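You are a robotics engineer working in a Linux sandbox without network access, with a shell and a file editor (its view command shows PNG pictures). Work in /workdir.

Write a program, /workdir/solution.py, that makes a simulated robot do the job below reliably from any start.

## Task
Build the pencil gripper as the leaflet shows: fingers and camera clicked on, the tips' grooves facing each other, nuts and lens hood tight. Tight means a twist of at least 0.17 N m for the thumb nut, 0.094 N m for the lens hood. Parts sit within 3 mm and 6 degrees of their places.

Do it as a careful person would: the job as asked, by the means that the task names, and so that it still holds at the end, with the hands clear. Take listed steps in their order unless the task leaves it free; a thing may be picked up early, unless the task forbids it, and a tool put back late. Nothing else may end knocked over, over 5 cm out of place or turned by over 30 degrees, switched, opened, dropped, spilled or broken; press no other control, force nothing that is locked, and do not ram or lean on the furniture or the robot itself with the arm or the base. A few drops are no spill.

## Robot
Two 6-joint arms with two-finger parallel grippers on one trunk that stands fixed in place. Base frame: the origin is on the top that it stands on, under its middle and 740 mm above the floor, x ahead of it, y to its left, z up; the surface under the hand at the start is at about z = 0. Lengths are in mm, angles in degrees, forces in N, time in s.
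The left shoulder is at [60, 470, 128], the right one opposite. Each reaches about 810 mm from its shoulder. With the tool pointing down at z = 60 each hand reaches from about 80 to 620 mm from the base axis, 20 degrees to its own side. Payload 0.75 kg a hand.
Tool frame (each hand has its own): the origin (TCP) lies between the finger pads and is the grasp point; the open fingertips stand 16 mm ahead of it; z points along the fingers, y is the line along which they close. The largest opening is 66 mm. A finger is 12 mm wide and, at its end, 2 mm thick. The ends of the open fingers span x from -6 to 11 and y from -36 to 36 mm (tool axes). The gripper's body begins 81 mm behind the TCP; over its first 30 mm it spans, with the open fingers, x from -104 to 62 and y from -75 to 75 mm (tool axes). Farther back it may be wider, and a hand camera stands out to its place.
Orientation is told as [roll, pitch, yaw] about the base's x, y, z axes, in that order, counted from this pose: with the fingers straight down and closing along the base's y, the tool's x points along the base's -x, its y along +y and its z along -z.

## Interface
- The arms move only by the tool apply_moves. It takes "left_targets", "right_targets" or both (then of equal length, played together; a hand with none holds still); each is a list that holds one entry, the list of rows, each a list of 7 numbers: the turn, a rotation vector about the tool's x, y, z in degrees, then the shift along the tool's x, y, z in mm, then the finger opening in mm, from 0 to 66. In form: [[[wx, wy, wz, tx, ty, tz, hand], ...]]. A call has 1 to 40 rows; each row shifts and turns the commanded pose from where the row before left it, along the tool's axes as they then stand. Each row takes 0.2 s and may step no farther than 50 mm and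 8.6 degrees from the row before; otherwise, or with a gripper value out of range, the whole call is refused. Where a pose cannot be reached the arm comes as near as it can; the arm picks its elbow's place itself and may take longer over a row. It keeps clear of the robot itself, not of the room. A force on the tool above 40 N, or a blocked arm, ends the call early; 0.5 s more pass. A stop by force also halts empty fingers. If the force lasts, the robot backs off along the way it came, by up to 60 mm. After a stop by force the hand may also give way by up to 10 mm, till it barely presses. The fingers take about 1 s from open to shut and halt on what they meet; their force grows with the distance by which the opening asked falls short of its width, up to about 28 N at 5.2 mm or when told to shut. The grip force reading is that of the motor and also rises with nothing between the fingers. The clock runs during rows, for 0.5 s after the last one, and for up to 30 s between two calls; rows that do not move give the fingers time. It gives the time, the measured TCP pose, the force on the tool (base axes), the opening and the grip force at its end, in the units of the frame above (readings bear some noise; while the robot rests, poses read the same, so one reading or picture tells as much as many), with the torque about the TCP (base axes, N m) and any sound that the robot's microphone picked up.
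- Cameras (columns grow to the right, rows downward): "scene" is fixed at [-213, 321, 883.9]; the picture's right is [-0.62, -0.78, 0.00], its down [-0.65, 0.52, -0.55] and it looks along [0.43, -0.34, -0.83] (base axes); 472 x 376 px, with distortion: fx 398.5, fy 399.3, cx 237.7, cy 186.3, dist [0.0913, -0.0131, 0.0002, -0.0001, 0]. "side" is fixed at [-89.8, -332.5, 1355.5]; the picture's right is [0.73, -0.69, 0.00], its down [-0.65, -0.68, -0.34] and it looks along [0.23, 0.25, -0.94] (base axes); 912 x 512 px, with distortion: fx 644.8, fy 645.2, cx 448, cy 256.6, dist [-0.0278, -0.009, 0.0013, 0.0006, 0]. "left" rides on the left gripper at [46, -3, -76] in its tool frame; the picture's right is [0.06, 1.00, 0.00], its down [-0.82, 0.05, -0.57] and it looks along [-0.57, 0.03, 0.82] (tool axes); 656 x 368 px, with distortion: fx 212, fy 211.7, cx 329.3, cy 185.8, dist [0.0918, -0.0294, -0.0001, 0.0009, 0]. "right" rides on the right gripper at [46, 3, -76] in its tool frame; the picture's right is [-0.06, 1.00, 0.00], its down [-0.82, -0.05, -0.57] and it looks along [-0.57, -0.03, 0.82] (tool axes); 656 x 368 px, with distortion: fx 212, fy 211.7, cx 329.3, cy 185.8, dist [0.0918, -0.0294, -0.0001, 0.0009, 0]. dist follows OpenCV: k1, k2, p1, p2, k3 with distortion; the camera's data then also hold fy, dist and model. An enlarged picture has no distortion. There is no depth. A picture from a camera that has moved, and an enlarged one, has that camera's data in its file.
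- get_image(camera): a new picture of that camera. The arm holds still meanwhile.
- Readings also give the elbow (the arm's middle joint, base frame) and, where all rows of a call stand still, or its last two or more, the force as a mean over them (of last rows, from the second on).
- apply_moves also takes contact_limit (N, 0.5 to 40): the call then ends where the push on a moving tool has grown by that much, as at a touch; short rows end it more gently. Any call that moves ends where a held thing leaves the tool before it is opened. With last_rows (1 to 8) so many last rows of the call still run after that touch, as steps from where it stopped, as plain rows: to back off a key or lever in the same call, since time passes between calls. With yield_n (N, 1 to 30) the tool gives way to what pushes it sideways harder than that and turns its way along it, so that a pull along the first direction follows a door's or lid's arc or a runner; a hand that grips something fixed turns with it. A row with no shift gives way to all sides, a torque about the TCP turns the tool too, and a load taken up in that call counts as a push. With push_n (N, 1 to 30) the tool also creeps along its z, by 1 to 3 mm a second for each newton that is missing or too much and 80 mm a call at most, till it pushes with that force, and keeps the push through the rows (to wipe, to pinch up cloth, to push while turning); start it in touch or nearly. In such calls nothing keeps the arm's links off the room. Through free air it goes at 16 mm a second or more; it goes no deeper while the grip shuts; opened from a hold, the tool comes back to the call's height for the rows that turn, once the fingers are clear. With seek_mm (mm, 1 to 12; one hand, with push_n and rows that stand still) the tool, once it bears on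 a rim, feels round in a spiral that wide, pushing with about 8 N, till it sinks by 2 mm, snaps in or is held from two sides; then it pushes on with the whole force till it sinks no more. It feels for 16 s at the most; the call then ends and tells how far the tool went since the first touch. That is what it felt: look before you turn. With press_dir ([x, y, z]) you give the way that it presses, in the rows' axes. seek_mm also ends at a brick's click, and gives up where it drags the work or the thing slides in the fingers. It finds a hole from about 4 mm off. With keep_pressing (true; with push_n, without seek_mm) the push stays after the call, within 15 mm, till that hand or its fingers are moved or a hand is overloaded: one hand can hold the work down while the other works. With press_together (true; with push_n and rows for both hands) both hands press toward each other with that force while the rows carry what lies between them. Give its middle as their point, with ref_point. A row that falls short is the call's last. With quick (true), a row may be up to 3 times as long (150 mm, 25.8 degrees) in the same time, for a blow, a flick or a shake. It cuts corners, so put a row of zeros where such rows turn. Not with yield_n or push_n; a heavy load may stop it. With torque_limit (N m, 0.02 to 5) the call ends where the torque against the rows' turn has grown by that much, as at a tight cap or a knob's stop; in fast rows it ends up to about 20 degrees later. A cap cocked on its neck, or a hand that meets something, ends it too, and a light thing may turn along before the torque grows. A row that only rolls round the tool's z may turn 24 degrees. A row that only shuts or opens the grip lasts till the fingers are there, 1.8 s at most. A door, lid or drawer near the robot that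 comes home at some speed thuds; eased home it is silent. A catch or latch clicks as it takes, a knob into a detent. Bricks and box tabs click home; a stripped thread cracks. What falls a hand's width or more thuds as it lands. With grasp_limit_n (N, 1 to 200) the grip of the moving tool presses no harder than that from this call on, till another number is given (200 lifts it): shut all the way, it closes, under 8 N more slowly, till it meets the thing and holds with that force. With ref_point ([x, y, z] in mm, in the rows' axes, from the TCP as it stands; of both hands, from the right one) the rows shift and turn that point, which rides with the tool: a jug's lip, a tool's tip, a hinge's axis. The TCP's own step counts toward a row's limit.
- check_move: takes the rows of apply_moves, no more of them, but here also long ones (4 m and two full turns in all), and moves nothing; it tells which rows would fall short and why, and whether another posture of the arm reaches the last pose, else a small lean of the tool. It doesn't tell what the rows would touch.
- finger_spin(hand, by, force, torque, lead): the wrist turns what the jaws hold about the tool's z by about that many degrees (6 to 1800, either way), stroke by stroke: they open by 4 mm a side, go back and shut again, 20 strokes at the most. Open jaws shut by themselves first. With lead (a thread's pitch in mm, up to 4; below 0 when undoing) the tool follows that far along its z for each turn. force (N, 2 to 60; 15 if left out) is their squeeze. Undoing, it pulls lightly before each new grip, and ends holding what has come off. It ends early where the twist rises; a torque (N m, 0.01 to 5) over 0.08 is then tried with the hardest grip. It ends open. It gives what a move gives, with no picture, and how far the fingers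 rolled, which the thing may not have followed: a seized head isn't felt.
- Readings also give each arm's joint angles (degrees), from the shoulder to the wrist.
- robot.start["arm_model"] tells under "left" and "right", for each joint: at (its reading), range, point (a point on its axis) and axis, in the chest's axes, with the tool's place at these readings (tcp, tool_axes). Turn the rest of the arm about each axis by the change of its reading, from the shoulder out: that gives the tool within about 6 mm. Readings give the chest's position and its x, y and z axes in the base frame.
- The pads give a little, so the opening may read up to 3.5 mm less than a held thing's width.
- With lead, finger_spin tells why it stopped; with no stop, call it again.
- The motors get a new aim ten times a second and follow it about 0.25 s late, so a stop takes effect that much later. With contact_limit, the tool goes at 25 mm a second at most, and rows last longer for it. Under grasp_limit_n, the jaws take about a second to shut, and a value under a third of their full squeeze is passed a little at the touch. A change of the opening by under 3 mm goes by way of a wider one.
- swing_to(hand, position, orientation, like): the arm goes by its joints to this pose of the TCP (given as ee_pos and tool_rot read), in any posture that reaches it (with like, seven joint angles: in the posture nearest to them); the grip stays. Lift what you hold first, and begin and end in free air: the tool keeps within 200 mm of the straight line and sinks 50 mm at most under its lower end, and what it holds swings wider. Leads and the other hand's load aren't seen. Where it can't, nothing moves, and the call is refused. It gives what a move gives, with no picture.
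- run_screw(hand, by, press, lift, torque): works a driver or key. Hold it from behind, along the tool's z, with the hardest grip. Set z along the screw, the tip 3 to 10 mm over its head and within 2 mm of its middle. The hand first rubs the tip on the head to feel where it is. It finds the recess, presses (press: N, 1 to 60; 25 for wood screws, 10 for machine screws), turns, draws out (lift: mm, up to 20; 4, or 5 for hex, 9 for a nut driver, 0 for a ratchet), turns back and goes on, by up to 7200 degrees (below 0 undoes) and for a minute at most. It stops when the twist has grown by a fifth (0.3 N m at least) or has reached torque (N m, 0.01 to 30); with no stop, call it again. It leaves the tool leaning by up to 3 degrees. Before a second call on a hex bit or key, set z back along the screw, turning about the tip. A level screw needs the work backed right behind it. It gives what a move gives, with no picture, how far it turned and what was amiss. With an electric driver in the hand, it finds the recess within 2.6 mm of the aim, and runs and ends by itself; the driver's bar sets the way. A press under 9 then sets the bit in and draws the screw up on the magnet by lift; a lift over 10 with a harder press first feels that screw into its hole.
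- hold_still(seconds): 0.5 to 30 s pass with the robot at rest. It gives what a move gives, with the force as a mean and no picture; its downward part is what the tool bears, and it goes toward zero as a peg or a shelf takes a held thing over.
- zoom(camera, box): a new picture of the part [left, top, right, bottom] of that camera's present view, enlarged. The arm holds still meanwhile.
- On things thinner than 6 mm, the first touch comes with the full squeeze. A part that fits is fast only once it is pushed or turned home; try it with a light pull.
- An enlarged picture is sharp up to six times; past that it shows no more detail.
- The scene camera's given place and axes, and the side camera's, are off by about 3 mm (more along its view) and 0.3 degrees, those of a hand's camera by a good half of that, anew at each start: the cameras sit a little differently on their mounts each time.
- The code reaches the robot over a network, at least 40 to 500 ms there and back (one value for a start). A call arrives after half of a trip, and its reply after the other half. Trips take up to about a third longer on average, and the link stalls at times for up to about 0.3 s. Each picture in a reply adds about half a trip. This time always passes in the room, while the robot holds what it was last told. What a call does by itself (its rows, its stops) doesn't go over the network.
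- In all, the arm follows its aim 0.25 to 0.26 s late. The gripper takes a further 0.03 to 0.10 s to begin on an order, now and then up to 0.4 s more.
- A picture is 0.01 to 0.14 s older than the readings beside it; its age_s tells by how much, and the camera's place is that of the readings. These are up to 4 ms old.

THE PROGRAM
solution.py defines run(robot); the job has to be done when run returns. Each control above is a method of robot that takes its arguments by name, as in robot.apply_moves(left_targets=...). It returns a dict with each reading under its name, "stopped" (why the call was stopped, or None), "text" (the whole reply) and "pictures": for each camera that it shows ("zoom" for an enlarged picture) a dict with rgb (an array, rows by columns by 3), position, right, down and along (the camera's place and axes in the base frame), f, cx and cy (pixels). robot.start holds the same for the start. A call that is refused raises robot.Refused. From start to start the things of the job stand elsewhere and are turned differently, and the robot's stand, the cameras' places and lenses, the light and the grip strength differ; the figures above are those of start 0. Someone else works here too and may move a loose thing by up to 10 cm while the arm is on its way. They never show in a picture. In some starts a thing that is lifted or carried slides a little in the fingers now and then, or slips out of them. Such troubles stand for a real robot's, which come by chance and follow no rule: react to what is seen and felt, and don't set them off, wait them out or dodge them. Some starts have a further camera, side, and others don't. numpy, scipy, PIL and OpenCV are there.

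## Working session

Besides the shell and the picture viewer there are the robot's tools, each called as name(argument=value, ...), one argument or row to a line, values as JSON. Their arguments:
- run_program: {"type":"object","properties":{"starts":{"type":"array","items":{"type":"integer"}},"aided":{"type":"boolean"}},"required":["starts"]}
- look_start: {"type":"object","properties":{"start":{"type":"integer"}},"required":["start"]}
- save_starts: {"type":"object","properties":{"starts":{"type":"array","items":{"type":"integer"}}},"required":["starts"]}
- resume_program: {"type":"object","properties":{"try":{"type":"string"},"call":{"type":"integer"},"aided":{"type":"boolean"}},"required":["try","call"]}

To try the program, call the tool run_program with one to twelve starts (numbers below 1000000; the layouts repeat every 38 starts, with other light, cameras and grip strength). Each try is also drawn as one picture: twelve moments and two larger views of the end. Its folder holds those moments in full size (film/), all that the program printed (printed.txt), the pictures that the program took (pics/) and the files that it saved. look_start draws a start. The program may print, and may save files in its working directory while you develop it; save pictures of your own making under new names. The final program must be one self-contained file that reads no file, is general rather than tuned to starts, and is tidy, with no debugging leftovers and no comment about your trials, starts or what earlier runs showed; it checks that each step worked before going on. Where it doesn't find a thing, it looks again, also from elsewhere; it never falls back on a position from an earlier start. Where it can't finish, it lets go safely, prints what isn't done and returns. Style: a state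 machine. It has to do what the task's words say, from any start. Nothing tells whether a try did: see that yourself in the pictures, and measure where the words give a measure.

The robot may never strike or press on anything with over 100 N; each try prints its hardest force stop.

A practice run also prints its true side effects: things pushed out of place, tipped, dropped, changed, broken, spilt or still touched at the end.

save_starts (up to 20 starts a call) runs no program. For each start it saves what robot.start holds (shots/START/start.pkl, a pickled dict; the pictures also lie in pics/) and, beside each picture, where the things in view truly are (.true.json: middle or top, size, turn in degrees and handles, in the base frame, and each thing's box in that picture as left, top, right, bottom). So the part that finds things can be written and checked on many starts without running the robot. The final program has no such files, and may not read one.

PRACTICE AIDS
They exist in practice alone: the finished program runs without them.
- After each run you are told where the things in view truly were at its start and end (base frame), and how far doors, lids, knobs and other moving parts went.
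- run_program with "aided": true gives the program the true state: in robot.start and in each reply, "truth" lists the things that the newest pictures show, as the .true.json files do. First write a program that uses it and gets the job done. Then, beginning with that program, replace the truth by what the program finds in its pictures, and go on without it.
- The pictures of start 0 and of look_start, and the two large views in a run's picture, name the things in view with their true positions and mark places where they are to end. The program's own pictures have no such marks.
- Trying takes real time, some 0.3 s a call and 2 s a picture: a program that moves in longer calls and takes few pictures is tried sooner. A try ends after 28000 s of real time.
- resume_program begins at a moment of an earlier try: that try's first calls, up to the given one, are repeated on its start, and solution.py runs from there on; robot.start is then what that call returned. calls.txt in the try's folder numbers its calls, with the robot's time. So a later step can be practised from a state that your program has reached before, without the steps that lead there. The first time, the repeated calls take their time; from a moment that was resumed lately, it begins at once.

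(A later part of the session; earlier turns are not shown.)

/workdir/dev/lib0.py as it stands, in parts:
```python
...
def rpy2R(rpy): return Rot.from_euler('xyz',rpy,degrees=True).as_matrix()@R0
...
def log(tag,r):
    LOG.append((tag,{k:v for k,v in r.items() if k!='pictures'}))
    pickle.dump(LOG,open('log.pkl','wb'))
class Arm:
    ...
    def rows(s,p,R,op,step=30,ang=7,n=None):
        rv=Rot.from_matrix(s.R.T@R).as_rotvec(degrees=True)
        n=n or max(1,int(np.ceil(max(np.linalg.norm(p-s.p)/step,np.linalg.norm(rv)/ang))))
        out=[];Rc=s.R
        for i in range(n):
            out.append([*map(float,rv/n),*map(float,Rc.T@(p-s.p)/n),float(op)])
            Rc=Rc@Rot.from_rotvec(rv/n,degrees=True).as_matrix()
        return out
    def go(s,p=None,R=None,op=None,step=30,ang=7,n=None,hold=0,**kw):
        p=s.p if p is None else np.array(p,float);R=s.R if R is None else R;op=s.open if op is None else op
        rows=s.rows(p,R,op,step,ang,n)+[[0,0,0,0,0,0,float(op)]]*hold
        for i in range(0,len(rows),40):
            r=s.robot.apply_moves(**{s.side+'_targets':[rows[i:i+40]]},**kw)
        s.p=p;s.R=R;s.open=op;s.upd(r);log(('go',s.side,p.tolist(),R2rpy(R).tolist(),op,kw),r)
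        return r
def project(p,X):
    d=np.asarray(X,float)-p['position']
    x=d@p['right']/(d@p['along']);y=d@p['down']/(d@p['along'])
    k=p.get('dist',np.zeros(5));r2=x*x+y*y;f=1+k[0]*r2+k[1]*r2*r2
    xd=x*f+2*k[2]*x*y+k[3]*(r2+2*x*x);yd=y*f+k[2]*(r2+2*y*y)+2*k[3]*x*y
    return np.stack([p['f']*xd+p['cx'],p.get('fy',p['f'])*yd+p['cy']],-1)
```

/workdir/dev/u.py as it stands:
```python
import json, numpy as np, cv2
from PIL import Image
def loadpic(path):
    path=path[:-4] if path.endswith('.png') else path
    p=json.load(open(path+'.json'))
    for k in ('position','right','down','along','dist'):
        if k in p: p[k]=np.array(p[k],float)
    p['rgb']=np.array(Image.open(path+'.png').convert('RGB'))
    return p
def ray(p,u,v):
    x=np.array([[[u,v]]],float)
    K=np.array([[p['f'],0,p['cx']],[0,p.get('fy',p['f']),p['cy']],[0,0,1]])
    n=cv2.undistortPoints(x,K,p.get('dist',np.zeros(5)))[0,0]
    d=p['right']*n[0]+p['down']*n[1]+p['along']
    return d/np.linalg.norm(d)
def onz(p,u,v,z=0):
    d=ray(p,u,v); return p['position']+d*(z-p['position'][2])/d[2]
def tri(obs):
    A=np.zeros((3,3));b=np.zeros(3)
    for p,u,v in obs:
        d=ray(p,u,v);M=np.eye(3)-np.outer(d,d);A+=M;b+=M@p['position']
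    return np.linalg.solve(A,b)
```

View /tmp/v.png

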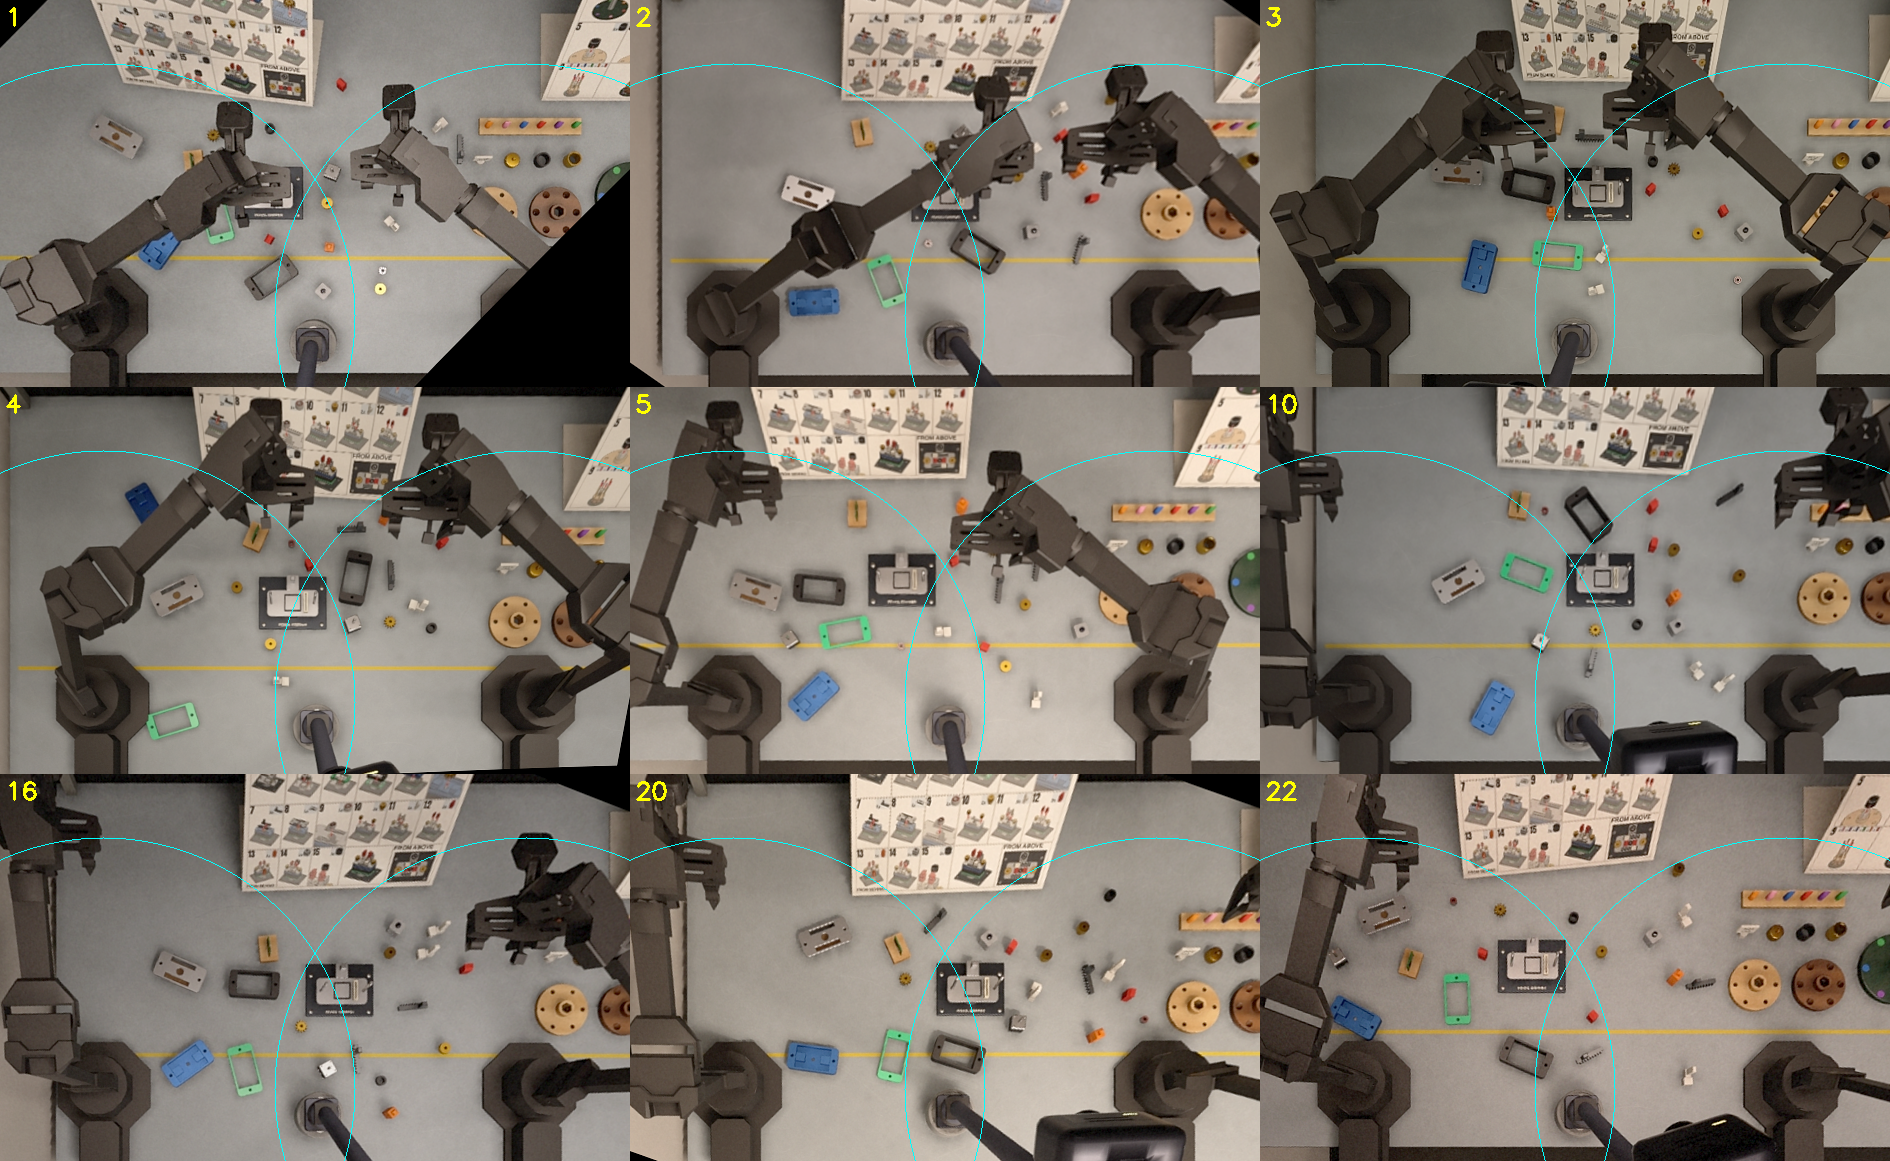

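```bash
cd /workdir/dev; cat >> lib0.py <<'E'
def Rz(a): c,s=np.cos(a),np.sin(a); return np.array([[c,-s,0],[s,c,0],[0,0,1]])
def Ry(a): c,s=np.cos(a),np.sin(a); return np.array([[c,0,s],[0,1,0],[-s,0,c]])
UP=np.hypot(59.5,300);UPA=np.arctan2(59.5,300)
def fk(side,q):
    s=1 if side=='right' else -1;q=np.radians(q)
    A=Rz(s*q[0]);B=A@Ry(q[1]+q[2]);R=B@Rz(s*q[3])@Ry(q[4])@Rz(s*q[5])
    return np.array([60,-470*s,128])+A@Ry(q[1])@[59.5,0,300]+300*B[:,2]+200*R[:,2],R
def ik(side,p,R):
    s=1 if side=='right' else -1
    w=p-200*R[:,2]-[60,-470*s,128];az=np.arctan2(w[1],w[0]);r=np.hypot(w[0],w[1]);d=np.hypot(r,w[2])
    if d>UP+300-1: return None
    a=np.arctan2(r,w[2])-np.arccos((UP**2+d*d-300**2)/(2*UP*d));e=np.pi-np.arccos((UP**2+300**2-d*d)/(2*UP*300))
    M=(Rz(az)@Ry(a+e)).T@R
    q=np.degrees([s*az,a-UPA,e+UPA,s*np.arctan2(M[1,2],M[0,2]),np.arccos(M[2,2]),s*np.arctan2(M[2,1],-M[2,0])])
    if (q<[-173,-102,4,-173,-103,-173]).any() or (q>[173,69,176,173,124,173]).any(): return None
    return q
E
cat lib0.py > ../solution.py; cat >> ../solution.py <<'E'
def run(robot):
    L=Arm(robot,'left');A=Arm(robot,'right')
    L.go([250,400,250])
    def show(t):
        print(t,'err',np.round(A.mp-A.p,1),np.round(Rot.from_matrix(A.mR@A.R.T).as_rotvec(degrees=True),1),'pos',A.mp,A.r['right_contact_force'],A.r['t'])
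    A.go([280,-60,150],rpy2R([0,0,0]));show('first')
    A.go();show('hold');A.go(hold=5);show('hold')
    for ax in range(3):
        for sg in (1,1,1,1,1,1,-1,-1,-1,-1,-1,-1,-1,-1):
            d=np.zeros(3);d[ax]=.5*sg
            A.go(A.p+d);show(f'ax{ax} {sg}')
    for ax in range(3):
        for sg in (1,1,1,1,-1,-1,-1,-1,-1):
            d=np.zeros(3);d[ax]=.5*sg
            A.go(R=Rot.from_rotvec(d,degrees=True).as_matrix()@A.R);show(f'rot{ax} {sg}')
    for dz in (-10,-10,-10,-10,10,10,10,-20): A.go(A.p+[0,0,dz]);show(f'z{dz}')
    for d in ([30,0,0],[-30,0,0],[0,-30,0],[0,30,0],[0,-200,0],[0,0,-30],[-100,0,0],[0,0,30],[300,-100,0]): A.go(A.p+d);show(f'{d}')
    q=np.delete(A.r['right_joint angles'],2);print(q,fk('right',q)[0],A.mp,ik('right',A.mp,A.mR))
    r=robot.check_move(right_targets=[[[0,0,0,0,500,0,66]]]);print(r)
E
```

```text
(no output)
```

run_program(
  starts=[0],
)

```text
start 0: the program ran to its end; ended at 89 s after 91 calls; force stops 0; side effects: none; picture: runs/007_start0/film.png
truly, at the start (base frame, mm): gripper motor middle [488.0, 218.0, 28.0], turned -159.0 degrees; driver board middle [349.0, 167.0, 18.0], turned -83.0 degrees; light ring middle [151.0, 64.0, 4.0], turned 135.0 degrees; motor shell middle [91.0, 262.0, 12.0], turned -96.0 degrees; jaw guide middle [217.0, 238.0, 8.0], turned -84.0 degrees; pinion middle [288.0, 73.0, 5.0], turned 64.0 degrees; slotted cover middle [320.0, 274.0, 15.0], turned -117.0 degrees; ball bearing middle [177.0, -109.0, 5.0], turned -13.0 degrees; toothed jaw middle [255.0, -281.0, 17.0], turned 113.0 degrees; grooved tip middle [129.0, -355.0, 15.0], turned 74.0 degrees; toothed jaw middle [247.0, -176.0, 17.0], turned -59.0 degrees; grooved tip middle [193.0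, -179.0, 15.0], turned -21.0 degrees; camera post middle [168.0, -257.0, 25.0], turned 127.0 degrees; thumb nut middle [371.0, 85.0, 12.0], turned 35.0 degrees; gripper finger middle [232.0, -352.0, 26.0], turned -75.0 degrees; thumb nut middle [329.0, -391.0, 12.0], turned -73.0 degrees
truly, at the end (base frame, mm): gripper motor middle [488.0, 218.0, 28.0], turned -159.0 degrees; driver board middle [349.0, 167.0, 18.0], turned -83.0 degrees; light ring middle [151.0, 64.0, 4.0], turned 135.0 degrees; motor shell middle [91.0, 262.0, 12.0], turned -96.0 degrees; jaw guide middle [217.0, 238.0, 8.0], turned -84.0 degrees; pinion middle [288.0, 73.0, 5.0], turned 64.0 degrees; slotted cover middle [320.0, 274.0, 15.0], turned -117.0 degrees; ball bearing middle [177.0, -109.0, 5.0], turned -13.0 degrees; toothed jaw middle [255.0, -281.0, 17.0], turned 113.0 degrees; grooved tip middle [129.0, -355.0, 15.0], turned 74.0 degrees; toothed jaw middle [247.0, -176.0, 17.0], turned -59.0 degrees; grooved tip middle [193.0, -179.0, 15.0], turned -21.0 degrees; camera post middle [168.0, -257.0, 25.0], turned 127.0 degrees; thumb nut middle [371.0, 85.0, 12.0], turned 35.0 degrees; gripper finger middle [232.0, -352.0, 26.0], turned -75.0 degrees; thumb nut middle [329.0, -391.0, 12.0], turned -73.0 degrees
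.1] 66.2
rot2 -1 err [ 0.9 -0.1 -3.8] [-0.5  0.1  0.3] pos [279.9 -61.1 145.2] [2.2, 5.4, 1.0] 67.1
rot2 -1 err [ 0.8 -0.1 -3.8] [-0.5  0.1  0.3] pos [279.8 -61.1 145.2] [-0.8, 0.0, -0.2] 68.0
rot2 -1 err [ 0.5  0.1 -3.5] [-0.5 -0.   0.3] pos [279.5 -60.9 145.5] [1.3, 2.1, 1.8] 68.8
rot2 -1 err [ 0.4  0.1 -3.6] [-0.5  0.1  0.2] pos [279.4 -60.9 145.4] [0.9, 1.3, 1.0] 69.7
z-10 err [0.9 0.7 1.6] [-0.2 -0.3 -0. ] pos [279.9 -60.3 140.6] [3.4, 4.2, 3.2] 70.6
z-10 err [1.1 1.  4. ] [ 0.2 -0.5  0. ] pos [280.1 -60.  133. ] [1.2, 2.5, 4.1] 71.5
z-10 err [1.3 1.3 6. ] [ 0.4 -0.6  0. ] pos [280.3 -59.7 125. ] [1.1, 2.1, 2.6] 72.3
z-10 err [0.9 0.9 6.4] [ 0.4 -0.6  0.1] pos [279.9 -60.1 115.4] [0.3, 2.5, 3.7] 73.3
z10 err [ 0.2 -0.5 -1.7] [-0.3 -0.2  0.1] pos [279.2 -61.5 117.3] [-4.5, -7.8, -3.3] 74.2
z10 err [ 0.1 -1.1 -5.4] [-0.8  0.  -0. ] pos [279.1 -62.1 123.6] [-4.1, -5.0, -3.7] 75.2
z10 err [-0.1 -1.3 -9.1] [-1.1  0.2 -0. ] pos [278.9 -62.3 129.9] [-2.2, -3.4, -4.2] 76.1
z-20 err [1.3 1.6 2.8] [ 0.1 -0.4  0. ] pos [280.3 -59.4 121.8] [2.3, 4.0, 3.1] 77.0
[30, 0, 0] err [-3.1  0.7  1.5] [-0.  -0.3  0.1] pos [305.9 -60.3 120.5] [-6.0, -9.2, -2.2] 77.9
[-30, 0, 0] err [  2.    2.1 -10.6] [-1.4  0.4 -0. ] pos [281.  -58.9 108.4] [5.3, 10.3, 1.5] 78.8
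[0, -30, 0] err [-0.9  3.5 -7.9] [-1.1  0.3 -0. ] pos [278.1 -87.5 111.1] [5.0, 9.4, 0.7] 79.6
[0, 30, 0] err [ 0.1 -3.2  1.1] [ 0.1 -0.3  0. ] pos [279.1 -64.2 120.1] [-4.5, -8.7, -2.6] 80.5
[0, -200, 0] err [-1.   3.4 -2.3] [-0.3  0.3  0.1] pos [ 278.  -257.6  116.7] [5.7, 4.7, 0.9] 82.6
[0, 0, -30] err [1.  2.4 6.5] [ 0.7 -0.6  0. ] pos [ 280.  -258.6   95.5] [0.9, 1.7, 2.9] 83.5
[-100, 0, 0] err [ 3.7  2.5 -1.2] [-0.  -0.1 -0.1] pos [ 182.7 -258.5   87.8] [3.7, 5.4, -0.3] 84.9
[0, 0, 30] err [ 0.  -1.3 -6.9] [-0.6  0.1 -0.1] pos [ 179.  -262.3  112.1] [0.7, -0.9, -5.4] 85.8
[300, -100, 0] err [-4.6 -0.5 -1.3] [0.6 0.1 0.1] pos [ 474.4 -361.5  117.7] [-8.6, -3.0, -2.0] 88.7
[14.7 15.8 90.3  0.  73.6 15.1] [ 474.20047956 -361.33653837  117.27306892] [ 474.4 -361.5  117.7] [ 1.46755715e+01  1.57335353e+01  9.03140908e+01 -7.79737191e-03
  7.35401314e+01  1.50774048e+01]
{'stopped': None, 'text': 'right hand would fall short: row 1 (row 1: the arm is stretched; short by 217.0 mm and 0.0 degrees; no clear posture reaches the last pose from here)', 'right hand would fall short': 'row 1 (row 1: the arm is stretched; short by 217.0 mm and 0.0 degrees; no clear posture reaches the last pose from here)', 'pictures': {}}
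```

```bash
cd /workdir; head -72 runs/007_start0/printed.txt | cut -c1-110
```

```text
first err [-1.1 -3.1  0.8] [-0.2  0.1  0.1] pos [278.9 -63.1 150.8] [-4.2, -8.8, -3.3] 5.1
hold err [-0.9 -2.1  0.2] [-0.2  0.1  0.1] pos [279.1 -62.1 150.2] [-5.3, -8.5, -1.7] 6.0
hold err [-0.8 -1.6  0.4] [-0.1 -0.   0.1] pos [279.2 -61.6 150.4] [-4.3, -7.1, -1.6] 7.9
ax0 1 err [-1.  -1.1  0.4] [0.  0.  0.1] pos [279.5 -61.1 150.4] [-5.1, -9.9, -2.8] 8.7
ax0 1 err [-1.5 -0.8 -0.2] [-0.1 -0.   0.2] pos [279.5 -60.8 149.8] [-5.5, -9.5, -2.8] 9.6
ax0 1 err [-1.4  0.1  0.6] [ 0.1 -0.1  0.2] pos [280.1 -59.9 150.6] [-5.5, -8.8, -3.4] 10.5
ax0 1 err [-1.8  0.3  0.8] [ 0.1 -0.1  0.1] pos [280.2 -59.7 150.8] [-4.3, -9.2, -1.6] 11.4
ax0 1 err [-2.1  0.4  0.9] [ 0.1 -0.1  0.1] pos [280.4 -59.6 150.9] [-4.9, -7.7, -3.3] 12.3
ax0 1 err [-2.2  0.2  1.1] [ 0.1 -0.1  0.2] pos [280.8 -59.8 151.1] [-4.5, -7.7, -3.7] 13.2
ax0 -1 err [-1.5  0.3  1.2] [ 0.1 -0.2  0.1] pos [281.  -59.7 151.2] [-2.8, -5.9, -1.4] 14.0
ax0 -1 err [-1.   0.3  1.2] [ 0.1 -0.2  0.1] pos [281.  -59.7 151.2] [-3.2, -4.1, -0.9] 14.9
ax0 -1 err [-0.4  0.4  1.2] [ 0.2 -0.2  0.1] pos [281.1 -59.6 151.2] [-1.6, -4.0, -1.6] 15.8
ax0 -1 err [0.1 0.4 1.2] [ 0.1 -0.2  0.1] pos [281.1 -59.6 151.2] [1.0, 0.1, 1.4] 16.6
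ax0 -1 err [0.6 0.4 1. ] [ 0.1 -0.2  0.1] pos [281.1 -59.6 151. ] [-1.3, -1.7, 0.3] 17.5
ax0 -1 err [1.1 0.4 1. ] [ 0.1 -0.1  0.1] pos [281.1 -59.6 151. ] [-0.1, -1.7, 0.1] 18.4
ax0 -1 err [1.5 0.3 0.8] [ 0.1 -0.1  0.1] pos [281.  -59.7 150.8] [1.7, 2.3, 2.0] 19.3
ax0 -1 err [1.9 0.3 0.7] [ 0.1 -0.1  0.1] pos [280.9 -59.7 150.7] [2.3, 3.0, 3.0] 20.2
ax1 1 err [1.3 0.  0.6] [ 0.1 -0.1  0.1] pos [280.3 -59.5 150.6] [0.0, -1.8, 0.8] 21.1
ax1 1 err [ 1.2 -0.4  0.6] [ 0.  -0.1  0.1] pos [280.2 -59.4 150.6] [-2.1, -4.9, -1.3] 22.1
ax1 1 err [ 1.2 -0.8  0.7] [ 0.  -0.1  0.1] pos [280.2 -59.3 150.7] [-3.5, -6.1, -2.1] 23.0
ax1 1 err [ 1.2 -1.3  0.6] [ 0.  -0.1  0.1] pos [280.2 -59.3 150.6] [-0.1, -1.2, -0.4] 23.9
ax1 1 err [ 0.8 -1.6  0.7] [ 0.  -0.1  0.1] pos [279.8 -59.1 150.7] [-4.6, -8.3, -4.1] 24.8
ax1 1 err [ 0.8 -2.   0.8] [ 0.  -0.1  0.1] pos [279.8 -59.  150.8] [-3.4, -6.8, -2.7] 25.6
ax1 -1 err [ 0.5 -1.3  1. ] [ 0.1 -0.1  0.1] pos [279.5 -58.8 151. ] [-2.6, -6.9, -2.1] 26.5
ax1 -1 err [ 0.5 -0.7  1. ] [ 0.1 -0.1  0.1] pos [279.5 -58.7 151. ] [-2.5, -6.7, -1.1] 27.4
ax1 -1 err [ 0.5 -0.1  1. ] [ 0.1 -0.1  0.1] pos [279.5 -58.6 151. ] [0.4, 0.5, 1.0] 28.3
ax1 -1 err [0.5 0.4 0.9] [ 0.1 -0.1  0.1] pos [279.5 -58.6 150.9] [0.0, -0.2, 1.5] 29.1
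ax1 -1 err [ 0.4  0.9 -0.3] [ 0.  -0.1  0.1] pos [279.4 -58.6 149.7] [2.2, 4.4, 2.5] 30.1
ax1 -1 err [ 0.3  1.3 -0.6] [ 0.  -0.1  0.1] pos [279.3 -58.7 149.4] [1.3, 3.8, 1.5] 31.0
ax1 -1 err [ 0.3  1.7 -0.8] [ 0.  -0.1  0.1] pos [279.3 -58.8 149.2] [0.4, 4.7, 1.2] 31.9
ax1 -1 err [ 0.3  2.  -0.9] [-0.1 -0.1  0.1] pos [279.3 -59.  149.1] [1.8, 2.6, 1.3] 32.9
ax2 1 err [ 0.3  1.8 -1.6] [-0.1 -0.1  0.1] pos [279.3 -59.2 148.9] [2.2, 4.0, 2.5] 33.8
ax2 1 err [ 0.3  1.7 -2.2] [-0.1 -0.1  0.1] pos [279.3 -59.3 148.8] [2.0, 2.5, 1.2] 34.6
ax2 1 err [ 0.3  1.6 -2.8] [-0.1 -0.1  0.1] pos [279.3 -59.4 148.7] [1.9, 3.2, 0.0] 35.5
ax2 1 err [ 0.3  1.5 -3.3] [-0.1 -0.   0.1] pos [279.3 -59.5 148.7] [0.5, 1.3, 0.0] 36.4
ax2 1 err [ 0.   0.9 -4. ] [-0.3 -0.   0.1] pos [279.  -60.1 148.5] [-1.1, 0.9, -1.1] 37.3
ax2 1 err [ 0.   0.8 -4.4] [-0.3  0.1  0.1] pos [279.  -60.2 148.6] [-0.8, -1.1, -1.1] 38.2
ax2 -1 err [ 0.1  0.7 -3.9] [-0.3  0.1  0.1] pos [279.1 -60.3 148.6] [1.1, 1.2, 0.5] 39.1
ax2 -1 err [ 0.1  0.7 -3.4] [-0.3  0.1  0.1] pos [279.1 -60.3 148.6] [0.4, 0.8, 0.3] 40.0
ax2 -1 err [ 0.1  0.6 -2.9] [-0.3  0.1  0.1] pos [279.1 -60.4 148.6] [0.9, 2.2, 1.6] 40.8
ax2 -1 err [ 0.1  0.6 -2.5] [-0.3  0.1  0.1] pos [279.1 -60.4 148.5] [1.7, 2.5, 2.6] 41.7
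ax2 -1 err [ 0.1  0.6 -2. ] [-0.4  0.1  0.1] pos [279.1 -60.4 148.5] [1.4, 2.7, 1.1] 42.6
ax2 -1 err [ 0.3  1.  -1.6] [-0.2 -0.   0.1] pos [279.3 -60.  148.4] [2.4, 5.0, 3.3] 43.5
ax2 -1 err [ 0.2  0.9 -1.3] [-0.2 -0.   0.1] pos [279.2 -60.1 148.2] [2.7, 4.2, 2.0] 44.5
ax2 -1 err [ 0.5  1.3 -1. ] [-0.1 -0.1  0.1] pos [279.5 -59.7 148. ] [2.5, 4.9, 2.9] 45.4
rot0 1 err [ 0.   1.4 -2.7] [-0.5 -0.   0.1] pos [279.  -59.6 146.3] [3.6, 7.1, 1.9] 46.2
rot0 1 err [ 0.1  1.8 -5.6] [-0.7 -0.   0.1] pos [279.1 -59.2 143.4] [4.3, 8.7, 3.3] 47.1
rot0 1 err [ 0.2  1.9 -7.1] [-0.9  0.4  0.2] pos [279.2 -59.1 141.9] [4.0, 8.4, 1.7] 48.0
rot0 1 err [  0.3   1.7 -10.8] [-1.3  0.4  0.1] pos [279.3 -59.3 138.2] [4.9, 11.0, 2.3] 49.1
rot0 -1 err [  0.6   0.6 -10.6] [-1.   0.2  0.2] pos [279.6 -60.4 138.4] [2.9, 3.6, -1.4] 50.0
rot0 -1 err [ 0.  -1.2 -8.7] [-1.1  0.4  0.2] pos [279.  -62.2 140.3] [-1.9, -5.1, -3.5] 50.8
rot0 -1 err [ 0.  -1.2 -8.3] [-0.6  0.3  0.2] pos [279.  -62.2 140.7] [-1.9, -3.4, -3.8] 51.7
rot0 -1 err [ 0.  -1.7 -5.5] [-0.4  0.3  0.2] pos [279.  -62.7 143.5] [-4.1, -7.0, -2.5] 52.6
rot0 -1 err [ 0.8 -1.9 -1. ] [-0.3 -0.1  0.2] pos [279.8 -62.9 148. ] [-4.0, -10.4, -3.6] 53.5
rot1 1 err [ 0.1 -1.5  1. ] [-0.2 -0.4  0.2] pos [279.1 -62.5 150. ] [-4.5, -8.6, -4.0] 54.4
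rot1 1 err [-1.7 -1.   1. ] [-0.1 -0.1  0.2] pos [277.3 -62.  150. ] [-5.6, -9.4, -3.2] 55.2
rot1 1 err [-1.4 -1.   1.2] [-0.1 -0.6  0.2] pos [277.6 -62.  150.2] [-5.4, -8.4, -2.9] 56.1
rot1 1 err [-1.1 -0.7  1.6] [-0.2 -0.7  0.2] pos [277.9 -61.7 150.6] [-5.6, -9.5, -3.3] 57.1
rot1 -1 err [-1.  -0.6  1.8] [-0.2 -0.2  0.2] pos [278.  -61.6 150.8] [-4.9, -9.1, -2.9] 58.0
rot1 -1 err [0.3 0.7 0.7] [0.1 0.  0.2] pos [279.3 -60.3 149.7] [2.7, 5.4, 3.8] 58.9
rot1 -1 err [ 1.5  0.7 -0.2] [ 0.  -0.2  0.2] pos [280.5 -60.3 148.8] [2.8, 4.4, 4.0] 59.8
rot1 -1 err [ 1.4  0.6 -0.4] [-0.   0.3  0.2] pos [280.4 -60.4 148.6] [2.8, 5.0, 2.9] 60.6
rot1 -1 err [ 1.4  0.3 -1.6] [-0.4  0.2  0.3] pos [280.4 -60.7 147.4] [3.3, 4.6, 2.5] 61.5
rot2 1 err [ 1.2  0.2 -1.8] [-0.4  0.2 -0.2] pos [280.2 -60.8 147.2] [2.9, 4.4, 2.6] 62.4
rot2 1 err [ 1.6  0.  -2.5] [-0.5 -0.  -0.6] pos [280.6 -61.  146.5] [4.0, 7.0, 2.3] 63.3
rot2 1 err [ 1.3  0.1 -3.5] [-0.4  0.1 -0.3] pos [280.3 -60.9 145.5] [3.2, 6.7, 2.5] 64.2
rot2 1 err [ 1.4 -0.1 -3.6] [-0.5 -0.  -0.7] pos [280.4 -61.1 145.4] [3.2, 5.6, 3.3] 65.2
rot2 -1 err [ 1.3 -0.2 -3.7] [-0.5 -0.  -0.2] pos [280.3 -61.2 145.3] [3.1, 3.7, 1.1] 66.2
rot2 -1 err [ 0.9 -0.1 -3.8] [-0.5  0.1  0.3] pos [279.9 -61.1 145.2] [2.2, 5.4, 1.0] 67.1
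rot2 -1 err [ 0.8 -0.1 -3.8] [-0.5  0.1  0.3] pos [279.8 -61.1 145.2] [-0.8, 0.0, -0.2] 68.0
rot2 -1 err [ 0.5  0.1 -3.5] [-0.5 -0.   0.3] pos [279.5 -60.9 145.5] [1.3, 2.1, 1.8] 68.8
rot2 -1 err [ 0.4  0.1 -3.6] [-0.5  0.1  0.2] pos [279.4 -60.9 145.4] [0.9, 1.3, 1.0] 69.7
```

```bash
cd /workdir/dev; cat lib0.py > ../solution.py; cat >> ../solution.py <<'E'
def goq(A,q,n=None,hold=0):
    p,R=fk(A.side,q);return A.go(p,R,n=n,hold=hold)
def run(robot):
    L=Arm(robot,'left');A=Arm(robot,'right')
    L.go([250,400,250])
    rng=np.random.default_rng(0)
    for P in ([280,-60,180],[300,-300,160]):
        A.go(P,rpy2R([0,0,0]))
        q0=ik('right',A.p,A.R)
        for k in range(3):
            for amp in (3,-3,-1.5,0,1.5,3):
                goq(A,q0+amp*np.array([1,1,-1,1,1,1]),hold=(0,2,5)[k],n=(None,4,1)[k] if k<2 else None)
        for st in [-.2]*16+[.2]*16:
            goq(A,ik('right',A.p,A.R)+st*np.array([1,1,-1,1,1,1]))
        for i in range(25):
            goq(A,q0+rng.normal(0,1,6)*[2,1.5,2,3,3,3])
E
cat > anq.py <<'E'
from lib0 import *
import sys,pickle
def qread(side,r):
    q=np.delete(r[side+'_joint angles'],2).astype(float)
    p=np.array(r[side+'_ee_pos']);R=rpy2R(r[side+'_tool_rot']);q0=q.copy()
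    def res(q):
        a,b=fk(side,q);return np.r_[(a-p)/.1,Rot.from_matrix(b@R.T).as_rotvec(degrees=True)/.05,(q-q0)/.04]
    for i in range(2):
        r0=res(q);J=np.array([(res(q+1e-3*e)-r0)/1e-3 for e in np.eye(6)]).T;q=q-np.linalg.lstsq(J,r0,rcond=None)[0]
    return q,res(q)
if __name__=='__main__':
    L=pickle.load(open(sys.argv[1]+'/log.pkl','rb'))
    np.set_printoptions(precision=2,suppress=True,linewidth=200,floatmode='fixed',sign=' ')
    pq=None
    for t,r in L[int(sys.argv[2]):int(sys.argv[3])]:
        if t[1]!='right':continue
        qc=ik('right',np.array(t[2]),rpy2R(t[3]));q,rs=qread('right',r)
        if pq is not None: print('dq',q-pq,'err',qc-q)
        pq=q
E
```

```text
(no output)
```

run_program(
  starts=[1],
)

```text
start 1: the program ran to its end; ended at 152 s after 153 calls; force stops 0; side effects: none; picture: runs/008_start1/film.png
truly, at the start (base frame, mm): gripper motor middle [371.0, -40.0, 28.0], turned -112.0 degrees; driver board middle [392.0, 264.0, 18.0], turned -84.0 degrees; light ring middle [274.0, 216.0, 4.0], turned -164.0 degrees; motor shell middle [142.0, 93.0, 12.0], turned 125.0 degrees; jaw guide middle [216.0, 333.0, 8.0], turned -36.0 degrees; pinion middle [455.0, 222.0, 5.0], turned -174.0 degrees; slotted cover middle [449.0, 432.0, 15.0], turned -119.0 degrees; ball bearing middle [157.0, -151.0, 5.0], turned 178.0 degrees; toothed jaw middle [425.0, -322.0, 17.0], turned 0.0 degrees; grooved tip middle [225.0, 98.0, 15.0], turned -119.0 degrees; toothed jaw middle [379.0, -229.0, 17.0], turned 162.0 degrees; grooved tip middle [563.0, -60.0, 15.0], turned 139.0 degrees; camera post middle [207.0, -34.0, 25.0], turned -97.0 degrees; thumb nut middle [117.0, -145.0, 12.0], turned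 -51.0 degrees; gripper finger middle [474.0, -274.0, 26.0], turned -138.0 degrees; thumb nut middle [303.0, -29.0, 12.0], turned 10.0 degrees
truly, at the end (base frame, mm): gripper motor middle [371.0, -40.0, 28.0], turned -112.0 degrees; driver board middle [392.0, 264.0, 18.0], turned -84.0 degrees; light ring middle [274.0, 216.0, 4.0], turned -164.0 degrees; motor shell middle [142.0, 93.0, 12.0], turned 125.0 degrees; jaw guide middle [216.0, 333.0, 8.0], turned -36.0 degrees; pinion middle [455.0, 222.0, 5.0], turned -174.0 degrees; slotted cover middle [449.0, 432.0, 15.0], turned -119.0 degrees; ball bearing middle [157.0, -151.0, 5.0], turned 178.0 degrees; toothed jaw middle [425.0, -322.0, 17.0], turned 0.0 degrees; grooved tip middle [225.0, 98.0, 15.0], turned -119.0 degrees; toothed jaw middle [379.0, -229.0, 17.0], turned 162.0 degrees; grooved tip middle [563.0, -60.0, 15.0], turned 139.0 degrees; camera post middle [207.0, -34.0, 25.0], turned -97.0 degrees; thumb nut middle [117.0, -145.0, 12.0], turned -51.0 degrees; gripper finger middle [474.0, -274.0, 26.0], turned -138.0 degrees; thumb nut middle [303.0, -29.0, 12.0], turned 10.0 degrees
```

```bash
cd /workdir/dev; python3 anq.py ../runs/008_start1 0 66
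```

```text
dq [ 3.06  3.09 -2.98  2.36  2.26  3.12] err [ 0.06  0.63 -0.48  0.68  0.36  0.08]
dq [-5.84 -4.07  5.39 -5.21 -5.65 -5.79] err [-0.11 -1.30  0.13 -0.12  0.01 -0.13]
dq [ 1.29 -0.01 -0.88  1.03  1.24  1.10] err [ 0.10  0.20 -0.49  0.35  0.28  0.27]
dq [ 1.53  1.13 -1.64  1.46  1.69  1.49] err [ 0.07  0.58 -0.35  0.39  0.09  0.28]
dq [ 1.55  1.42 -1.19  1.19  1.19  1.51] err [ 0.02  0.66 -0.66  0.70  0.40  0.26]
dq [ 1.49  1.71 -1.90  1.48  1.74  1.79] err [ 0.03  0.45 -0.26  0.73  0.16 -0.03]
dq [ 0.10  0.00 -0.01  0.08 -0.04  0.10] err [-0.07  0.45 -0.25  0.65  0.20 -0.13]
dq [-5.92 -3.99  5.15 -5.15 -5.47 -5.89] err [-0.14 -1.56  0.60 -0.20 -0.33 -0.24]
dq [ 1.36 -0.03 -0.81  0.79  1.29  1.09] err [ 0.00 -0.03 -0.09  0.51 -0.12  0.17]
dq [ 1.51  0.84 -1.11  1.61  0.91  1.38] err [-0.00  0.62 -0.48  0.40  0.47  0.29]
dq [ 1.39  1.68 -1.82  1.49  1.97  1.73] err [ 0.11  0.44 -0.16  0.41  0.00  0.06]
dq [ 1.61  1.61 -1.67  1.29  1.62  1.50] err [-0.00  0.33  0.01  0.62 -0.12  0.05]
dq [ 0.01  0.03 -0.08  0.00  0.02  0.01] err [-0.01  0.30  0.09  0.61 -0.13  0.05]
dq [-6.02 -4.11  5.63 -5.18 -6.06 -6.02] err [ 0.00 -1.59  0.46 -0.21 -0.07  0.07]
dq [ 1.41 -0.08 -0.77  1.05  1.33  1.21] err [ 0.09 -0.01 -0.27  0.24  0.10  0.36]
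dq [ 1.69  0.98 -1.37  1.11  1.43  1.68] err [-0.10  0.51 -0.40  0.63  0.17  0.18]
dq [ 1.42  1.72 -1.99  1.70  1.81  1.70] err [-0.02  0.30  0.09  0.43 -0.14 -0.01]
dq [ 1.52  1.38 -1.12  1.31  1.27  1.50] err [-0.03  0.42 -0.29  0.62  0.09 -0.02]
dq [-0.00  0.01 -0.07 -0.00  0.03 -0.00] err [-0.23  0.21 -0.01  0.42 -0.14 -0.21]
dq [-0.27 -0.02  0.01  0.01  0.02 -0.19] err [-0.16  0.03  0.18  0.21 -0.35 -0.23]
dq [-0.16  0.02 -0.03 -0.09 -0.34 -0.08] err [-0.20 -0.19  0.40  0.10 -0.22 -0.34]
dq [-0.25  0.01 -0.02  0.00 -0.01 -0.22] err [-0.15 -0.40  0.62 -0.10 -0.41 -0.32]
dq [-0.07 -0.01  0.02 -0.50 -0.07  0.01] err [-0.28 -0.59  0.80  0.20 -0.54 -0.53]
dq [-0.26  0.02  0.26 -0.01 -0.25 -0.19] err [-0.22 -0.81  0.74  0.02 -0.49 -0.55]
dq [-0.20  0.01  0.53 -0.22 -0.49 -0.71] err [-0.22 -1.02  0.41  0.04 -0.20 -0.04]
dq [-0.21 -0.03  0.08 -0.18 -0.07 -0.20] err [-0.21 -1.19  0.53  0.02 -0.33 -0.04]
dq [-0.11  0.02  0.37 -0.41 -0.45 -0.10] err [-0.30 -1.41  0.35  0.23 -0.08 -0.13]
dq [-0.30 -0.03  0.04 -0.00 -0.03 -0.20] err [-0.20 -1.57  0.51  0.03 -0.25 -0.13]
dq [-0.17 -0.01  0.00 -0.39 -0.02 -0.08] err [-0.23 -1.76  0.71  0.22 -0.43 -0.25]
dq [-0.31 -0.09  0.12  0.00 -0.17 -0.24] err [-0.13 -1.88  0.79  0.02 -0.46 -0.21]
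dq [-0.08 -0.44  0.53 -0.58 -0.53 -0.08] err [-0.25 -1.63  0.46  0.40 -0.13 -0.33]
dq [-0.31 -0.07  0.08  0.01  0.01 -0.20] err [-0.14 -1.76  0.58  0.19 -0.34 -0.32]
dq [-0.20 -0.15  0.05  0.08 -0.04 -0.10] err [-0.14 -1.81  0.74 -0.09 -0.49 -0.42]
dq [-0.05 -0.12  0.09 -0.51 -0.31 -0.41] err [-0.29 -1.89  0.85  0.23 -0.38 -0.21]
dq [-0.02 -0.13  0.29  0.02 -0.18 -0.01] err [-0.07 -1.56  0.36  0.41 -0.00 -0.00]
dq [ 0.21 -0.08  0.03  0.08  0.11  0.10] err [-0.08 -1.28  0.13  0.53  0.09  0.09]
dq [ 0.16 -0.01 -0.21  0.21  0.51  0.22] err [-0.04 -1.07  0.14  0.52 -0.22  0.08]
dq [ 0.29 -0.01 -0.09 -0.00  0.11  0.20] err [-0.13 -0.86  0.02  0.72 -0.13  0.08]
dq [-0.00 -0.02 -0.02  0.64 -0.01 -0.01] err [ 0.08 -0.64 -0.16  0.28  0.08  0.29]
dq [ 0.25  0.03 -0.05 -0.01  0.02  0.22] err [ 0.03 -0.47 -0.30  0.49  0.26  0.27]
dq [ 0.16 -0.03 -0.43  0.39  0.49  0.12] err [ 0.07 -0.25 -0.07  0.30 -0.03  0.35]
dq [ 0.28  0.02 -0.05  0.05  0.04  0.19] err [-0.01 -0.07 -0.22  0.44  0.13  0.36]
dq [ 0.27  0.00 -0.05  0.01  0.02  0.29] err [-0.08  0.13 -0.38  0.63  0.31  0.27]
dq [ 0.01 -0.02 -0.30  0.60  0.44  0.41] err [ 0.11  0.36 -0.27  0.23  0.08  0.06]
dq [ 0.28  0.04 -0.20 -0.00  0.10  0.29] err [ 0.03  0.51 -0.27  0.43  0.18 -0.03]
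dq [ 0.20  0.26 -0.13  0.10  0.18  0.10] err [ 0.02  0.46 -0.34  0.53  0.20  0.07]
dq [ 0.36  0.23 -0.24  0.12  0.24  0.32] err [-0.13  0.43 -0.30  0.61  0.15 -0.06]
dq [ 0.14  0.29 -0.32  0.10  0.26  0.18] err [-0.08  0.34 -0.18  0.72  0.09 -0.03]
dq [ 0.11  0.03 -0.08  0.52  0.02  0.11] err [ 0.01  0.50 -0.30  0.39  0.27  0.06]
dq [ 0.23  0.27 -0.26  0.09  0.35  0.11] err [-0.02  0.43 -0.24  0.50  0.11  0.15]
dq [-2.54 -1.01  3.34 -2.14 -4.07 -1.62] err [-0.22 -1.75  0.70 -0.04 -0.42 -0.15]
dq [ 2.01 -0.08 -1.79 -3.84 -0.28 -0.97] err [ 0.12 -0.06 -0.19 -0.31 -0.40 -0.13]
dq [-6.66 -0.03 -1.13  0.78 -0.00 -0.92] err [-0.48 -1.78 -0.14  0.51 -0.16 -0.29]
dq [ 5.00 -0.27  1.72  6.17 -0.31  1.89] err [-0.00  0.38  0.37  0.63 -0.21 -0.18]
dq [ 0.99 -0.03 -0.70 -6.17  0.48 -0.09] err [-0.01 -1.02 -0.16 -0.07 -0.07 -0.48]
dq [-3.36  0.12  0.39  3.67  1.61 -0.02] err [-0.48 -1.59  0.62  0.65  0.34 -0.06]
dq [ 0.34 -0.11  1.88  2.83 -3.62  3.49] err [-0.11 -1.37  0.62  0.68 -0.46 -0.08]
dq [ 3.86 -0.09 -0.38 -4.77  7.55  1.02] err [ 0.03  0.09 -0.03  0.03  0.13  0.24]
dq [ 0.94  0.58 -0.10 -2.66 -3.62 -3.20] err [ 0.01  0.32  0.25  0.01 -0.63 -0.47]
dq [-5.77  0.20 -0.12  5.08 -3.81 -3.92] err [-0.40 -1.26  0.52  0.64 -0.36 -0.51]
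dq [ 1.27 -1.91  2.44 -2.87  3.91  0.60] err [ 0.03 -1.69  0.70 -0.06  0.27  0.10]
dq [ 3.95  1.41 -1.12 -4.87 -0.31  2.69] err [ 0.11  0.63 -0.40 -0.31 -0.26  0.23]
dq [-0.71 -0.48  1.21  1.79 -1.90  1.11] err [-0.34 -1.80  0.77  0.54 -0.50 -0.12]
dq [-1.93  1.42 -1.92  2.21  0.09 -5.49] err [-0.32  0.71 -0.58  0.39  0.27 -0.71]
```

```bash
cd /workdir/dev
python3 -c "
from u import *
p=loadpic('../shots/0/pics/000_side');a=loadpic('../runs/004_start0/pics/004_zoom')
print(onz(p,433,304,15),onz(p,618,328,15),onz(a,284,395,10),onz(a,217,476,20))"
cat lib0.py > ../solution.py; cat >> ../solution.py <<'E'
import json
def viewpose(side,X,tilt,yaw,dist,dirn=-0.27):
    R=Rz(np.radians(yaw))@rpy2R([0,-tilt,0])
    d=np.array([dirn,0,1]);d/=np.linalg.norm(d)
    p=X-R@d*dist-R@np.array([46,0,-76])
    return p,R
def safe(side,p,R):
    if ik(side,p,R) is None: return False
    for x in (-104,0,62):
        for y in (-75,75):
            for z in (-81,-150,-230):
                P=p+R@[x,y,z]
                if P[2]<60 or np.hypot(P[0],P[1])<70: return False
                if -330<P[1]<180 and P[0]>440+0.55*P[2]: return False
                if np.hypot(P[0]-60,abs(P[1])-470)<130: return False
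    return True
def blob(pic,X):
    u,v=project(pic,X);im=cv2.GaussianBlur(pic['rgb'],(0,0),1).astype(float)
    yy,xx=np.mgrid[:im.shape[0],:im.shape[1]];near=np.hypot(xx-u,yy-v)<50
    bg=np.median(im[near&(im.sum(2)>120)],axis=0)
    m=((np.abs(np.log((im+10)/(bg+10))).max(2)>.3)).astype(np.uint8)
    n,lab,st,c=cv2.connectedComponentsWithStats(cv2.morphologyEx(m,cv2.MORPH_CLOSE,np.ones((5,5))))
    ok=[i for i in range(1,n) if 80<st[i,4]<5000 and np.hypot(*(c[i]-[u,v]))<45]
    if not ok: return u,v
    i=min(ok,key=lambda i:np.hypot(*(c[i]-[u,v])));return st[i,0]+st[i,2]/2,st[i,1]+st[i,3]/2
def run(robot):
    arms={s:Arm(robot,s) for s in ('left','right')}
    home={'left':[280,420,250],'right':[280,-420,250]}
    for s in arms: arms[s].go(home[s],rpy2R([0,0,0]))
    T=[('base',[272,-55,25],150,'right'),('jaw',[247,-176,15],70,'right'),('jaw',[255,-281,15],70,'right'),('tip',[193,-179,15],35,'right'),('post',[168,-257,25],55,'right'),('finger',[232,-352,26],60,'right'),('finger',[402,-322,26],60,'right'),('nut',[329,-391,12],30,'right'),('bearing',[177,-109,5],20,'right'),('camera',[144,-24,14],35,'right'),('hood',[372,-38,8],25,'right'),
       ('motor',[488,218,28],65,'left'),('board',[349,167,15],60,'left'),('pinion',[288,73,5],30,'left'),('cover',[320,274,15],120,'left'),('guide',[217,238,8],120,'left'),('shell',[91,262,12],120,'left'),('ring',[151,64,4],120,'left'),('base',[272,-55,25],150,'left')]
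    idx=[];last='right'
    for name,X,size,side in T:
        A=arms[side];X=np.array(X,float)
        if side!=last:
            B=arms[last];B.go(B.p*[1,1,0]+[0,0,230]);B.go(home[last],rpy2R([0,0,0]));last=side
        views=[(0,0,-0.15)]+[(32,y,-0.25) for y in (-150,-100,-50,0,50,100,150)]
        if name=='base': views+=[(0,y,-0.2) for y in (-90,-45,45,90)]+[(45,y,-.25) for y in (-60,0,60)]
        for tilt,yaw,dn in views:
            dist=(135 if tilt==0 else 165)+(size>100)*25+(name=='base')*20
            p,R=viewpose(side,X,tilt,yaw,dist,dn)
            if not safe(side,p,R): continue
            q0=ik(side,A.p,A.R);q1=ik(side,p,R)
            up=np.array([0,0,70.]);rows=[]
            if ik(side,A.p+up,A.R) is not None: A.go(A.p+up);q0=ik(side,A.p,A.R)
            qq=ik(side,p+up,R);qq=q1 if qq is None else qq
            n=int(max(np.abs(qq-q0).max()/5,np.linalg.norm(p-A.p)/30))+1
            for t in np.arange(1,n+1)/n:
                a,b=fk(side,q0+(qq-q0)*t);rows+=A.rows(a,b,66,40,8);A.p,A.R=a,b
            for i in range(0,len(rows),40): robot.apply_moves(**{side+'_targets':[rows[i:i+40]]})
            r=A.go(p,R,hold=3)
            if np.linalg.norm(A.mp-p)>25: print('off',name,tilt,yaw,A.mp,p,r['stopped']);return
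            pic=robot.get_image(camera=side)['pictures'][side]
            u,v=blob(pic,X) if size<100 else project(pic,X)
            h=max(31,min(110,size*0.62*212/dist*1.15));w=h*656/368
            boxes=[(u,v,w,h)]
            if name=='base': boxes+=[(u+a,v+b,66,37) for a in (-40,40) for b in (-25,25)]
            pics=[pic]
            for u,v,w,h in boxes:
                v=max(v,h);pics.append(robot.zoom(camera=side,box=[u-w,v-h,u+w,v+h])['pictures']['zoom'])
            idx.append(dict(name=name,X=X,side=side,tilt=tilt,yaw=yaw,r={k:v for k,v in r.items() if k!='pictures'},pics=pics))
    pickle.dump(idx,open('views.pkl','wb'))
    print(len(idx),[(n,sum(v['name']==n for v in idx)) for n in {t[0] for t in T}])
E
```

```text
[144.34769816 -38.31996963  15.        ] [ 394.0771917  -347.75445858   15.        ] [388.76405773 -36.11824224  10.        ] [266.45099487 -54.71271781  20.        ]
```

run_program(
  starts=[0],
)

```text
start 0: the program ran to its end; ended at 951 s after 547 calls; force stops 0; side effects: none; picture: runs/009_start0/film.png
truly, at the start (base frame, mm): gripper motor middle [488.0, 218.0, 28.0], turned -159.0 degrees; driver board middle [349.0, 167.0, 18.0], turned -83.0 degrees; light ring middle [151.0, 64.0, 4.0], turned 135.0 degrees; motor shell middle [91.0, 262.0, 12.0], turned -96.0 degrees; jaw guide middle [217.0, 238.0, 8.0], turned -84.0 degrees; pinion middle [288.0, 73.0, 5.0], turned 64.0 degrees; slotted cover middle [320.0, 274.0, 15.0], turned -117.0 degrees; ball bearing middle [177.0, -109.0, 5.0], turned -13.0 degrees; toothed jaw middle [255.0, -281.0, 17.0], turned 113.0 degrees; grooved tip middle [129.0, -355.0, 15.0], turned 74.0 degrees; toothed jaw middle [247.0, -176.0, 17.0], turned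 -59.0 degrees; grooved tip middle [193.0, -179.0, 15.0], turned -21.0 degrees; camera post middle [168.0, -257.0, 25.0], turned 127.0 degrees; thumb nut middle [371.0, 85.0, 12.0], turned 35.0 degrees; gripper finger middle [232.0, -352.0, 26.0], turned -75.0 degrees; thumb nut middle [329.0, -391.0, 12.0], turned -73.0 degrees
truly, at the end (base frame, mm): gripper motor middle [488.0, 218.0, 28.0], turned -159.0 degrees; driver board middle [349.0, 167.0, 18.0], turned -83.0 degrees; light ring middle [151.0, 64.0, 4.0], turned 135.0 degrees; motor shell middle [91.0, 262.0, 12.0], turned -96.0 degrees; jaw guide middle [217.0, 238.0, 8.0], turned -84.0 degrees; pinion middle [288.0, 73.0, 5.0], turned 64.0 degrees; slotted cover middle [320.0, 274.0, 15.0], turned -117.0 degrees; ball bearing middle [177.0, -109.0, 5.0], turned -13.0 degrees; toothed jaw middle [255.0, -281.0, 17.0], turned 113.0 degrees; grooved tip middle [129.0, -355.0, 15.0], turned 74.0 degrees; toothed jaw middle [247.0, -176.0, 17.0], turned -59.0 degrees; grooved tip middle [193.0, -179.0, 15.0], turned -21.0 degrees; camera post middle [168.0, -257.0, 25.0], turned 127.0 degrees; thumb nut middle [371.0, 85.0, 12.0], turned 35.0 degrees; gripper finger middle [232.0, -352.0, 26.0], turned -75.0 degrees; thumb nut middle [329.0, -391.0, 12.0], turned -73.0 degrees
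off shell 32 0 [ 65.9 279.   95.3] [ 33.52605227 262.         103.8232389 ] None
```

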